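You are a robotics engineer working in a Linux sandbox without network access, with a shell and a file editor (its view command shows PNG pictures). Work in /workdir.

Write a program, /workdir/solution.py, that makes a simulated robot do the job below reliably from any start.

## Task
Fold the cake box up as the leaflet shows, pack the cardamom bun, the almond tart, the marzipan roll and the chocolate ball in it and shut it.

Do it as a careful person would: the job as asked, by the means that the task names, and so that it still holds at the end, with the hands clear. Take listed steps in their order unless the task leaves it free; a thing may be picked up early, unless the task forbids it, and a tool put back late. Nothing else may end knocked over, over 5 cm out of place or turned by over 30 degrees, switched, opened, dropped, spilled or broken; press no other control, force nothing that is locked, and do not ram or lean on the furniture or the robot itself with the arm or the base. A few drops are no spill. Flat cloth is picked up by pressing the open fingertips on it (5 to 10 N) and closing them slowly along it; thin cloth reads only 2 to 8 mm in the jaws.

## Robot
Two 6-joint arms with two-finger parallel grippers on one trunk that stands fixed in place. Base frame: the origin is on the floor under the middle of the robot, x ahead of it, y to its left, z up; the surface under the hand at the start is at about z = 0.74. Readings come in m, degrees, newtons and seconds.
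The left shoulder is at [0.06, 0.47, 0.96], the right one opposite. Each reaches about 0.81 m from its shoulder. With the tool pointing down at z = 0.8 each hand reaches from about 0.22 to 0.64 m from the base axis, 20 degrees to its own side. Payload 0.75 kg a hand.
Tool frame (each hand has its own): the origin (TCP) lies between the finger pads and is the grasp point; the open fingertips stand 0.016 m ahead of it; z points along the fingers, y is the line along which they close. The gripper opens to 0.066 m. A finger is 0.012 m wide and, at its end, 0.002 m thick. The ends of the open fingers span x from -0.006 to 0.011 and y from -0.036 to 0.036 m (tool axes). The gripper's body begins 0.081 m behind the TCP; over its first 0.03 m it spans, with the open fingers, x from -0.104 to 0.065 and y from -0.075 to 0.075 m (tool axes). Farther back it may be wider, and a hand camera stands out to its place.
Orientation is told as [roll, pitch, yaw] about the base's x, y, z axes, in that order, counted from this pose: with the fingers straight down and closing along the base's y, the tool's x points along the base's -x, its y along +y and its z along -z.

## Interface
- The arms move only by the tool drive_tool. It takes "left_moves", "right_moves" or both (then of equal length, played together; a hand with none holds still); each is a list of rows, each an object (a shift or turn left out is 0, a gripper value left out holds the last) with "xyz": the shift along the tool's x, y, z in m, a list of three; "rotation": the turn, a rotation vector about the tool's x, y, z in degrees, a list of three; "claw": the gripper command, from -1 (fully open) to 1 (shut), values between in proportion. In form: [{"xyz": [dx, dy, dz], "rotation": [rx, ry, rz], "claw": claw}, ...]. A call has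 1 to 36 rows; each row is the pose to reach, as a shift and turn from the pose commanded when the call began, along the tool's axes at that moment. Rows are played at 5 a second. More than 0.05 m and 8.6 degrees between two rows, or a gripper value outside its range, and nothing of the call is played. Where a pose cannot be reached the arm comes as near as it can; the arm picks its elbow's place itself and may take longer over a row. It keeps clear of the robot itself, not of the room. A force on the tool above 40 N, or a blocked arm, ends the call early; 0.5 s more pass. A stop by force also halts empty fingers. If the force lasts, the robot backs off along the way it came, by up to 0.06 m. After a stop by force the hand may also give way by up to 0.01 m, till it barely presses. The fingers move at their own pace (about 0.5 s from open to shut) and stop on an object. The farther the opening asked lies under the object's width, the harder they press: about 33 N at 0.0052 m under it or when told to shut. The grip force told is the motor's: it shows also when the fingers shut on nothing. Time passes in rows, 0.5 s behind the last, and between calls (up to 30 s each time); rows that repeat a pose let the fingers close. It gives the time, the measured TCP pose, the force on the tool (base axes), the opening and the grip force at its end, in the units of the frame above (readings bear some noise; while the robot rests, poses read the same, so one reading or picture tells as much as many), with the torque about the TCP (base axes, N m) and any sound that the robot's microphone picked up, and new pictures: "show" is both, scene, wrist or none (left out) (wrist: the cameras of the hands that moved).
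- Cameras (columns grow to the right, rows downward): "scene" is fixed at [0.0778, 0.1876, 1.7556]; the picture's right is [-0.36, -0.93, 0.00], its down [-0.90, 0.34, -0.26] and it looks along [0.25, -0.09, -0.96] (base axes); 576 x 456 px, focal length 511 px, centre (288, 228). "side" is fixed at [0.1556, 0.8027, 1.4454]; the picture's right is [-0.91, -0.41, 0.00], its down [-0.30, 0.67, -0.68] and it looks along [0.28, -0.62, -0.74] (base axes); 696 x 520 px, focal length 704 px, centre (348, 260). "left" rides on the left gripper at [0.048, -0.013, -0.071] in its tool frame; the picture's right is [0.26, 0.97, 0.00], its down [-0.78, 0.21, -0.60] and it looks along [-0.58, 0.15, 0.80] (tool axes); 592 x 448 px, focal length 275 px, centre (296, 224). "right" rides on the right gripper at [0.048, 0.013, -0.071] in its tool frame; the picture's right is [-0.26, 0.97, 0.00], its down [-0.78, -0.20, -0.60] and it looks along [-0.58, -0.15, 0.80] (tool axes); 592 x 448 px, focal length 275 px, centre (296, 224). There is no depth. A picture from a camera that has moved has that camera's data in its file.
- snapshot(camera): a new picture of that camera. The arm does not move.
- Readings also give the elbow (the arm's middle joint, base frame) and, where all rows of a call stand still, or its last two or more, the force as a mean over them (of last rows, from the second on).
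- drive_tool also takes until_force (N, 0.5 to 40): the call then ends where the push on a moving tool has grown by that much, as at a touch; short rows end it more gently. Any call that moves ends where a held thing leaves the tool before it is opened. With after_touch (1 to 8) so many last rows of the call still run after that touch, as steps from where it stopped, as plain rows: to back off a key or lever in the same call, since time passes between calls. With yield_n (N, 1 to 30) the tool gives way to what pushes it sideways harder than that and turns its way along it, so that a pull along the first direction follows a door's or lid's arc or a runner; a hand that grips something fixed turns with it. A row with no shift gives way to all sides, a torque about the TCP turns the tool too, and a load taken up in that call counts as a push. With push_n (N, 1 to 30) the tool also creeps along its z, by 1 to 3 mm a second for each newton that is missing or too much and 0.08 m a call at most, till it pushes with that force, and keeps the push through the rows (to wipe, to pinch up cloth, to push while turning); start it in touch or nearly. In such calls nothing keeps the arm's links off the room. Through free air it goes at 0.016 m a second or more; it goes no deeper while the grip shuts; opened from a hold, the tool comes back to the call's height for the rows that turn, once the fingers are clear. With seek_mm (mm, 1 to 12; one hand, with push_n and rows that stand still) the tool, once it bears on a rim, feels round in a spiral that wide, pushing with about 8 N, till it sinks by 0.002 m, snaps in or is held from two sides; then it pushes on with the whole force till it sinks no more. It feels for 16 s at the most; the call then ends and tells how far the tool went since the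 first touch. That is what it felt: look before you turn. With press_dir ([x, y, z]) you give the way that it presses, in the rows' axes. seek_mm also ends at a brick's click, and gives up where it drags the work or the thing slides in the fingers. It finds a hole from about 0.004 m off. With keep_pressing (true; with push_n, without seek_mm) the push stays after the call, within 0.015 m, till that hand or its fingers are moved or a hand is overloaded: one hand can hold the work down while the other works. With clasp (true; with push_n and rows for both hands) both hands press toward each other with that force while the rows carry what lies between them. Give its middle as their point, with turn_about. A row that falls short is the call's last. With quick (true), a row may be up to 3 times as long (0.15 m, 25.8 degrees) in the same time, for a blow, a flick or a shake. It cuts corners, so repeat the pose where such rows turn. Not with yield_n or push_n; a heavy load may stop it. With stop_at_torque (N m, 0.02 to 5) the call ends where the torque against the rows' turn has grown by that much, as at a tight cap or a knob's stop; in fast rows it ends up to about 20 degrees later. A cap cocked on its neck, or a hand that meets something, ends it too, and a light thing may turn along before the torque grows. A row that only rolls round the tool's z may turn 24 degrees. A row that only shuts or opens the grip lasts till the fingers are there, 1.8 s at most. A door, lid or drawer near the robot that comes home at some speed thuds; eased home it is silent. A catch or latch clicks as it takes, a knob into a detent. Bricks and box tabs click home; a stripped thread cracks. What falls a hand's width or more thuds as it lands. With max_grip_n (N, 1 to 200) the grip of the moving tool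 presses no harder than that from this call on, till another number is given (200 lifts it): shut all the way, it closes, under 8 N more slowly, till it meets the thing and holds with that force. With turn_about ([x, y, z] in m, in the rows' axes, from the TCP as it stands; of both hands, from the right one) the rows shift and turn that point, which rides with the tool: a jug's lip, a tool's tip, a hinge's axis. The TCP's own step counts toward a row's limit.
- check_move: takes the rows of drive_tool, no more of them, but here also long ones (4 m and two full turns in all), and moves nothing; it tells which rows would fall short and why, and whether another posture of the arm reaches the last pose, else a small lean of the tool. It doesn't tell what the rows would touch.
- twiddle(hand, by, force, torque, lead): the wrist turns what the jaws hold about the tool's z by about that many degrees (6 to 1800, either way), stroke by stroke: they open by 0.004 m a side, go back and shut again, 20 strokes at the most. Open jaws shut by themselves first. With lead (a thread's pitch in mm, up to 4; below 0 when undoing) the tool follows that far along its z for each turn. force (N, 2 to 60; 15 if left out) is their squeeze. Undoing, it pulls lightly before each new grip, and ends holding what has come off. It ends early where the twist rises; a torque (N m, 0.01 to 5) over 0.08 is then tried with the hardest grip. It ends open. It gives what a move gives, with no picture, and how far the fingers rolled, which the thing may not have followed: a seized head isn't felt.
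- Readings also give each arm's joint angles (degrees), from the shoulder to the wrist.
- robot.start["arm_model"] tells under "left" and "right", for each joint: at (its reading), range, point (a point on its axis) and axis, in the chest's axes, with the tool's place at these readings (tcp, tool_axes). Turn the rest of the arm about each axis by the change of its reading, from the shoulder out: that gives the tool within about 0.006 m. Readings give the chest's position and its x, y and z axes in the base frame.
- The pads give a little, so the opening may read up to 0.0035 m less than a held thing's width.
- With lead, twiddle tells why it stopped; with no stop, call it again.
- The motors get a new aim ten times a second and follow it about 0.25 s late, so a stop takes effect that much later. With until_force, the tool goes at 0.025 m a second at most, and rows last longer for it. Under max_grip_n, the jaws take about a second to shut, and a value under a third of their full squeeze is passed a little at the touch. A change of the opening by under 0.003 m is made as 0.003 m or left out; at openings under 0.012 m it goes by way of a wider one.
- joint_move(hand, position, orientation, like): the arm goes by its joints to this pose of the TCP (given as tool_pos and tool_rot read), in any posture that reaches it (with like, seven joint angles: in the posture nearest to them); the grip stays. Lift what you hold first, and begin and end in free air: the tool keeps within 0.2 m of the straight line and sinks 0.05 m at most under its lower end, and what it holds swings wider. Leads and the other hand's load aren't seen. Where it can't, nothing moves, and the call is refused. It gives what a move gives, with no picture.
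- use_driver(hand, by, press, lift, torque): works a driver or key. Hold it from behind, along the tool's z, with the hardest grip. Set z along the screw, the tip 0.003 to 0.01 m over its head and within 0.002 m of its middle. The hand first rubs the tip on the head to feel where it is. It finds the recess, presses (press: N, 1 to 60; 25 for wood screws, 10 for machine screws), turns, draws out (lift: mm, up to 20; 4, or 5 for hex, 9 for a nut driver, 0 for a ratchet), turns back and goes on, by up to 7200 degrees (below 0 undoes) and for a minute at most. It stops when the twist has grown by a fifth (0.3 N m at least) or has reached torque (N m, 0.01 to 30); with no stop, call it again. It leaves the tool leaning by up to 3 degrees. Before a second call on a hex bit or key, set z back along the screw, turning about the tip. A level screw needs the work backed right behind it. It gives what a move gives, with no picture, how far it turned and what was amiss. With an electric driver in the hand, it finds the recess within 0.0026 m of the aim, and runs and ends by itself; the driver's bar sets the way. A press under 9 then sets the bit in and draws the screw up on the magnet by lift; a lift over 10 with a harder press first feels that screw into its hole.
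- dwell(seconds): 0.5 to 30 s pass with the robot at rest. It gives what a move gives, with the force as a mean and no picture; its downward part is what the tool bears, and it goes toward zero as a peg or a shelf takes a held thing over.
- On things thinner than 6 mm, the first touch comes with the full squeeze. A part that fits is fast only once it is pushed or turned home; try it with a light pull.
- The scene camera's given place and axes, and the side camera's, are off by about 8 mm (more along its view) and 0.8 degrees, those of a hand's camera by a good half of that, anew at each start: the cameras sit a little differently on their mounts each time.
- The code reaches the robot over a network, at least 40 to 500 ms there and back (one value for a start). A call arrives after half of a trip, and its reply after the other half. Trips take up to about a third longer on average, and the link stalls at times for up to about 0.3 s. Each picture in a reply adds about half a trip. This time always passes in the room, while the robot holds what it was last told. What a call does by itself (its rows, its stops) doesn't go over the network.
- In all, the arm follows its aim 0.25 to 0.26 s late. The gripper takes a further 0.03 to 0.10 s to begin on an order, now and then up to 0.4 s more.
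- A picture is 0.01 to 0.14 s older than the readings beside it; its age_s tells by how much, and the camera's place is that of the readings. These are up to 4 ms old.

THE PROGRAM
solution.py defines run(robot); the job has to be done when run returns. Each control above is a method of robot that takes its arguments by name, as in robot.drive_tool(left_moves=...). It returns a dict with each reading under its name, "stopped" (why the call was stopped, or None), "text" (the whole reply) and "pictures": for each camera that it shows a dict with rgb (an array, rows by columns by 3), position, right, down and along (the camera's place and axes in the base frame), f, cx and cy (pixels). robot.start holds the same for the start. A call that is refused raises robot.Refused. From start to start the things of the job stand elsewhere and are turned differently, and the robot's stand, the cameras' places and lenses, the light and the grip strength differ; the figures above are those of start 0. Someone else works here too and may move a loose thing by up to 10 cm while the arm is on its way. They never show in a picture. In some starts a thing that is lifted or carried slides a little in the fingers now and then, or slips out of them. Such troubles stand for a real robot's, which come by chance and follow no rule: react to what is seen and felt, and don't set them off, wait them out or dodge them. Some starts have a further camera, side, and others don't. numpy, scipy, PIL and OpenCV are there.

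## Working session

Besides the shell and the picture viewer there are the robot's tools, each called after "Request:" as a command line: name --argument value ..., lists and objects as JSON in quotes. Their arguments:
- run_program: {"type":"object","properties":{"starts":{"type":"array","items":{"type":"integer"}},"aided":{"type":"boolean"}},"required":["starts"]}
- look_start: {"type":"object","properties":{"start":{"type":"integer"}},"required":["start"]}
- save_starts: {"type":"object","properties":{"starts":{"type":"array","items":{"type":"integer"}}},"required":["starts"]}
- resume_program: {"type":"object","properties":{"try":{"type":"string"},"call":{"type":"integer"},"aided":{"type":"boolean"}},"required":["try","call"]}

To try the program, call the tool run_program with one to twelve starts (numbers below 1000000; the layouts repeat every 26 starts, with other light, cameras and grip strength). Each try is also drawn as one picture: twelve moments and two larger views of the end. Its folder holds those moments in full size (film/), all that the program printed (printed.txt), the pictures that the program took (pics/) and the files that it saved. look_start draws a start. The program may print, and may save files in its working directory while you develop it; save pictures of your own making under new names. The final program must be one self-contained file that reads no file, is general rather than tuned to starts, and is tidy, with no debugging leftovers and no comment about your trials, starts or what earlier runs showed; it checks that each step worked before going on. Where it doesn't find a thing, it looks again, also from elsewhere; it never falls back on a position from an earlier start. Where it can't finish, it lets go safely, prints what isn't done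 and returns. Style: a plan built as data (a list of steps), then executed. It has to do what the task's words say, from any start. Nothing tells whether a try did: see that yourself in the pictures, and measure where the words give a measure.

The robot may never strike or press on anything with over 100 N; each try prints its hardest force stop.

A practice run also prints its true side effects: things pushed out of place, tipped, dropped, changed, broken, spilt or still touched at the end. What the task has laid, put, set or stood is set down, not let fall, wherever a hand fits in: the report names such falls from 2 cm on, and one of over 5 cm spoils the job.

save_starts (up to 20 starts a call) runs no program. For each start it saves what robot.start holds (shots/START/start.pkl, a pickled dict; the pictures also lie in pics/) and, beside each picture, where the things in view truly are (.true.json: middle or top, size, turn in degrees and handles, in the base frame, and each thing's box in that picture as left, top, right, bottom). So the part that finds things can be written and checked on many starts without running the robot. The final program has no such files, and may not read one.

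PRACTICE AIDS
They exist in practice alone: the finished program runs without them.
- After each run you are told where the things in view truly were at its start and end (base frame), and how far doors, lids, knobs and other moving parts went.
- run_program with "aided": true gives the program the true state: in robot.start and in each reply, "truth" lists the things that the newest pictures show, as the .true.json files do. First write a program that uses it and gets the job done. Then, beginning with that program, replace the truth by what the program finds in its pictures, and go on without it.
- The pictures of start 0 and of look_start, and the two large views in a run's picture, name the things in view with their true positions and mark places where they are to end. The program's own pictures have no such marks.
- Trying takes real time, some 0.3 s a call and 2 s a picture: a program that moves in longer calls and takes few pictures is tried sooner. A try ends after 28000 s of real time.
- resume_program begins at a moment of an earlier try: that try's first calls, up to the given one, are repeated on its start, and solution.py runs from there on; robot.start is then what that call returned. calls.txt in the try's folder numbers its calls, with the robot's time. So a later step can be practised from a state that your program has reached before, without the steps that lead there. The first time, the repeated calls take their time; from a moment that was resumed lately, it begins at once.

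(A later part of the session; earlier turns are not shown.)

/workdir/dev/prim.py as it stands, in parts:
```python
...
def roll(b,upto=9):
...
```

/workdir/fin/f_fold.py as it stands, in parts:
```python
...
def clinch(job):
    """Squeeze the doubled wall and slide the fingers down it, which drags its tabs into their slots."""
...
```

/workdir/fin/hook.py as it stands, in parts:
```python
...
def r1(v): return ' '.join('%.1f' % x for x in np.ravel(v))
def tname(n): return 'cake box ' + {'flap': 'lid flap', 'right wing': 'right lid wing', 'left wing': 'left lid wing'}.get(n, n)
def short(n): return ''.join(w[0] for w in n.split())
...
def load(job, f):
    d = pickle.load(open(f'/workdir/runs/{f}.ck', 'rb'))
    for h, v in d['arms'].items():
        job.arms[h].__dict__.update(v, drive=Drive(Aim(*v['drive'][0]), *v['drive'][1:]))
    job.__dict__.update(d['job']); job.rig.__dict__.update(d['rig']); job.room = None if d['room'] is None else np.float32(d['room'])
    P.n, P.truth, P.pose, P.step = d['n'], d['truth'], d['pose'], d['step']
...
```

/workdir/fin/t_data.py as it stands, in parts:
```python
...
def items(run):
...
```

View /workdir/v/a.png

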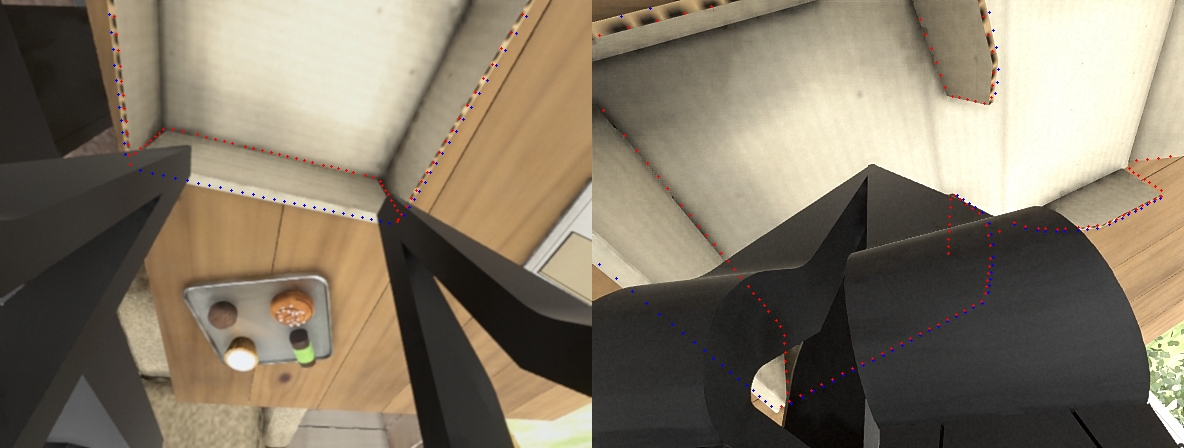

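```bash
cd /workdir && ls runs/078_start48/film | tr '\n' ' '; grep -E 'hoist_lid.* r |lift<raise' runs/078_start48/log.txt | head -3 | cut -c1-150; grep -E '^---' runs/069_start45/log.txt | sed -E "s/ +/ /g; s/\[ /[/g; s/\. / /g; s/\.\]/]/g" | cut -c1-150 | head -12; python3 - <<'E'
import pickle
d=pickle.load(open('/workdir/runs/065_start45/1354n.ck','rb')); print({k[9:]:v.get('now') for k,v in d['truth'].items() if 'now' in v})
E
cat fin/t_fit.py
```

```text
00_1618s.png 01_1618s.png 02_1639s.png 03_1641s.png 04_1666s.png 05_1673s.png 06_1688s.png 07_1696s.png 08_1751s.png 09_1788s.png 10_1857s.png 11_1867s.png   1932 lift<raise_lid r 1754.0 [-40.9 17.8 97.1] e -2.1 -2.0 -5.9 / -0.9 0.2 0.2 ff 0 0 0 F -1 -2 -8 b -3 w 0.0 25.5
  1965 lift<raise_lid r 1791.2 [-39.0 24.1 99.8] e -1.5 -0.1 -3.2 / -0.3 0.1 0.0 ff 0 0 0 F 2 7 -6 b 0 w 0.0 25.8
  1994 lift<raise_lid r 1826.3 [-38.2 23.6 99.1] e -1.1 -0.6 -3.9 / -0.5 -0.1 0.0 ff 0 0 0 F -1 -3 -7 b -3 w 0.0 25.8
--- 1384 lift 2/26 25 20 59 | 89 87 81 83 89 90 | 90 80 99 [1 221 142] [1 2 -11] box [336 107] -5 
--- 1387 pull 2/26 53 9 53 | 89 87 86 87 89 89 | 90 80 99 [1 168 187] [-12 6 -14] box [336 107] -5 
--- 1390 pull2 2/26 61 9 48 | 89 87 87 87 89 89 | 90 80 99 [1 145 197] [-10 6 -15] box [336 107] -5 
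--- 1394 hoisted 23 6 75 | 89 87 81 84 89 89 | 90 80 99 [-3 252 168] [0 -2 -9] box [336 107] -5 
--- 1401 l80 0/20 56 14 76 | 89 87 81 87 89 89 | 90 80 99 [-0 147 149] [-1 3 -6] box [336 107] -5 
--- 1404 down 0/0 1 63 98 | 89 87 81 84 89 89 | 90 80 99 [5 162 36] [7 1 -5] box [337 101] -7 
--- 1407 under 0/0 12 36 95 | 89 87 80 83 89 89 | 90 80 99 [4 184 33] [3 -1 -8] box [330 59] -7 
--- 1410 b45 0/0 10 51 95 | 89 87 80 72 89 89 | 90 80 99 [-1 160 47] [-1 4 -6] box [330 45] -6 
--- 1413 b70 0/0 13 63 95 | 89 87 80 72 89 88 | 90 80 99 [-2 143 58] [-0 5 -9] box [330 45] -6 
--- 1416 b91 0/0 13 80 95 | 89 87 80 73 89 88 | 90 80 99 [-4 128 61] [-3 11 -6] box [327 43] -8 
--- 1420 backed 11 39 94 | 89 87 80 72 89 89 | 90 80 99 [-11 250 57] [3 -2 -7] box [326 42] -8 
--- 1437 touch 0/0 1 54 96 | 89 87 80 70 89 89 | 90 80 99 [-1 166 30] [2 1 1] box [333 51] -13 
{'front wall': 89.5, 'wall top': 80.5, 'right front ear': 89.6, 'inner wall': 98.7, 'right side': 89.3, 'left front ear': 89.6, 'left side': 90.0, 'back wall': -0.2, 'right back ear': 79.8, 'lid flap': 98.9, 'lid': 0.0, 'left lid wing': 87.5, 'right lid wing': 89.1, 'left back ear': 82.7}
exec(open('/workdir/fin/t_data.py').read().split("if __name__")[0])
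import time
np.set_printoptions(precision=1,suppress=True,linewidth=220)
rng=np.random.default_rng(1); ims=[]; E=[]; T0=time.process_time()
for run in sys.argv[1].split(','):
    prev=None; sc=scene_pose(int(run.split('start')[1]))
    for ck,m in items(run):
        S=state_of(ck)
        if m and prev is not None and abs(S[SLOT['back wall']])<2:
            h=m[0]; p=wrist(h,loadpic(m[1]),ck['arm'][h]['qm'],ck['arm'][h]['x']); ps=Picture('scene',loadpic(m[2])); ps.place,ps.axes=sc
            k=max(range(3,16),key=lambda i:abs(S[i]-prev[i])); nm=CREASES[k-3]; s0=prev.copy(); s0[:3]=S[:3]+rng.normal(size=3)*[4,4,2]; sd=nm.split()[0]
            if 'ear' in nm and S[k]>30: free=[{sd+' side':(60,100)},{nm:(-20,110)}]
            elif 'ear' in nm or 'side' in nm and S[k]>80: nm=sd+' side'; k=SLOT[nm]; free=[{nm:(40,105)},{sd+' front ear':(-45,10)},{sd+' back ear':(-45,10)}]
            else: free=[{nm:(-3,110)}]
            t=time.process_time(); f=fit_box([p,ps] if '-s' in sys.argv else [p],s0,free); t=time.process_time()-t
            e=f.state-S; E.append(np.r_[e[:3],e[k],t]); ks=[SLOT[n] for g in free for n in g]
            if abs(e[ks]).max()>4 or abs(e[:2]).max()>2.5:
                print(run[-2:],ck['n'],f'{nm:16s}',S[ks],'e',e[ks],f.doubt[ks],f'n{f.edges[INDEX[nm]]:3d} pose',e[:3],f.doubt[:3],f'm{f.match:.2f}')
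                ims.append(draw(p,f.state)); cv2.putText(ims[-1],f"{run[-2:]} {ck['n']}",(5,20),0,.6,(0,255,0),2)
        prev=S
print(len(E),np.median(np.abs(E),0),np.percentile(np.abs(E),90,0))
if ims: sheet(ims[-6:] if "-l" in sys.argv else ims)
```

```bash
cd /workdir
for r in 062_start28 062_start45 062_start48; do echo $r; grep -E '^---' runs/$r/log.txt | grep -i 'ear' | sed -E "s/ +/ /g; s/\[ /[/g; s/\. / /g; s/\.\]/]/g; s/'//g; s/cake box //g" | cut -c1-170 | tail -7; done; python3 - <<'E'
import pickle
for f in ['062_start48/1554','071_start48/1693n','073_start48/1744','074_start48/1744']:
    try:
        d=pickle.load(open(f'/workdir/runs/{f}.ck','rb')); print(f,{k[9:]:v.get('now') for k,v in d['truth'].items() if 'ear' in k or 'side' in k and 'now' in v})
    except Exception as e: print(f,e)
E
```

```text
062_start28
--- 871 left back ear 0 -18 97 80 | 124 76 8/3 F n21 24 12 16 X 26 => 70.6 76.5 [369 194] -5
--- 909 left front ear 1 -18 100 82 | 150 75 6/0 F n18 14 17 26 21 21 => 85.6 74.5 [381 218] 6
--- 943 right back ear 0 -12 95 75 | 144 73 4/0 F n14 20 20 22 11 13 => 82.6 72.0 [366 221] 2
--- 966 right front ear 1 -12 96 77 | 146 73 4/0 F n16 12 25 21 13 19 => 83.6 72.6 [378 228] -3
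062_start45
--- 1072 left back ear 0 -31 95 81 | 147 75 4/0 F n23 29 12 15 27 27 => 83.5 78.7 [389 218] -4
--- 1097 left front ear 1 -24 101 81 | 153 73 5/0 F n18 17 14 22 25 25 => 86.9 73.7 [382 219] -3
--- 1133 right back ear 0 -9 94 74 | 142 71 6/0 F n17 20 23 22 12 12 => 80.3 71.1 [370 218] 2
--- 1158 right front ear 1 -9 96 75 | 147 72 4/0 F n16 12 26 23 12 19 => 83.0 71.1 [381 224] -1
062_start48
--- 1435 left back ear 0 -18 92 81 | 146 74 5/0 F n17 21 9 15 36 20 => 82.8 72.8 [390 212] -2
--- 1462 left front ear 1 -14 103 80 | 128 77 7/0 F n23 20 18 25 X 19 => 72.7 76.6 [373 245] 3
--- 1502 right back ear 0 -16 95 75 | 143 72 6/0 F n20 22 24 22 11 15 => 81.0 71.5 [365 223] 1
--- 1531 right front ear 1 -13 96 76 | 141 74 6/0 F n21 15 27 23 10 18 => 79.9 72.7 [372 225] 0
062_start48/1554 {'left side': 88.7, 'left front ear': 72.2, 'right side': 88.2, 'right front ear': 79.7, 'left back ear': 82.0, 'right back ear': 80.4}
071_start48/1693n {'left side': 88.5, 'left front ear': 72.1, 'right side': 88.2, 'right front ear': 79.5, 'left back ear': 81.9, 'right back ear': 80.3}
073_start48/1744 [Errno 2] No such file or directory: '/workdir/runs/073_start48/1744.ck'
074_start48/1744 {'left side': 78.1, 'left front ear': 75.8, 'right side': 82.3, 'right front ear': 79.8, 'left back ear': 74.3, 'right back ear': 80.3}
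```

```bash
cd /workdir; wc -l fin/*.py; cat mk3.sh
```

```text
19:50 mk3.sh 'CODE' appends fin/hook.py (RESUME='run/n', FIRST, LAST, SETUP(job), UNTIL); fin/t_dry.py = offline dry run. Start 104+k = layout k.
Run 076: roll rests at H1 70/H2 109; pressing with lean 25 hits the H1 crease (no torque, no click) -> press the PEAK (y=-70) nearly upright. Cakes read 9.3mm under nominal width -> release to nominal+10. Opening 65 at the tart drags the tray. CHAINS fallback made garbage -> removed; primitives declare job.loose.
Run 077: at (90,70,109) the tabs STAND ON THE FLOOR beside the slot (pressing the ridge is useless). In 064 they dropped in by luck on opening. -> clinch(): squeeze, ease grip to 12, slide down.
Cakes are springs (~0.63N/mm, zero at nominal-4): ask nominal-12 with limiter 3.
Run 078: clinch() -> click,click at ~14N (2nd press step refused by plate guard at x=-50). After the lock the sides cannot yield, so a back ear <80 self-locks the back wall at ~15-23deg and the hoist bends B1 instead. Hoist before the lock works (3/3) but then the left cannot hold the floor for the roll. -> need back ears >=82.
   153 fin/a_geom.py
   370 fin/b_box.py
   225 fin/c_arm.py
   205 fin/d_find.py
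   296 fin/e_job.py
   276 fin/f_fold.py
   325 fin/g_pack.py
   134 fin/hook.py
    10 fin/t_cakes0.py
    14 fin/t_cakes1.py
    14 fin/t_cakes2.py
    15 fin/t_cakes3.py
    16 fin/t_cal.py
    10 fin/t_col.py
    45 fin/t_data.py
    73 fin/t_dry.py
    11 fin/t_find.py
    22 fin/t_fit.py
    12 fin/t_lay.py
  2226 total
# ./mk3.sh            -> clean solution.py
# ./mk3.sh 'CODE'     -> with the dev hook; CODE sets RESUME, FIRST, LAST, ...
cd /workdir; cat fin/[a-g]_*.py > solution.py
if [ -n "$1" ]; then cat fin/hook.py >> solution.py; echo "$1" >> solution.py; fi
python3 -m py_compile solution.py
```

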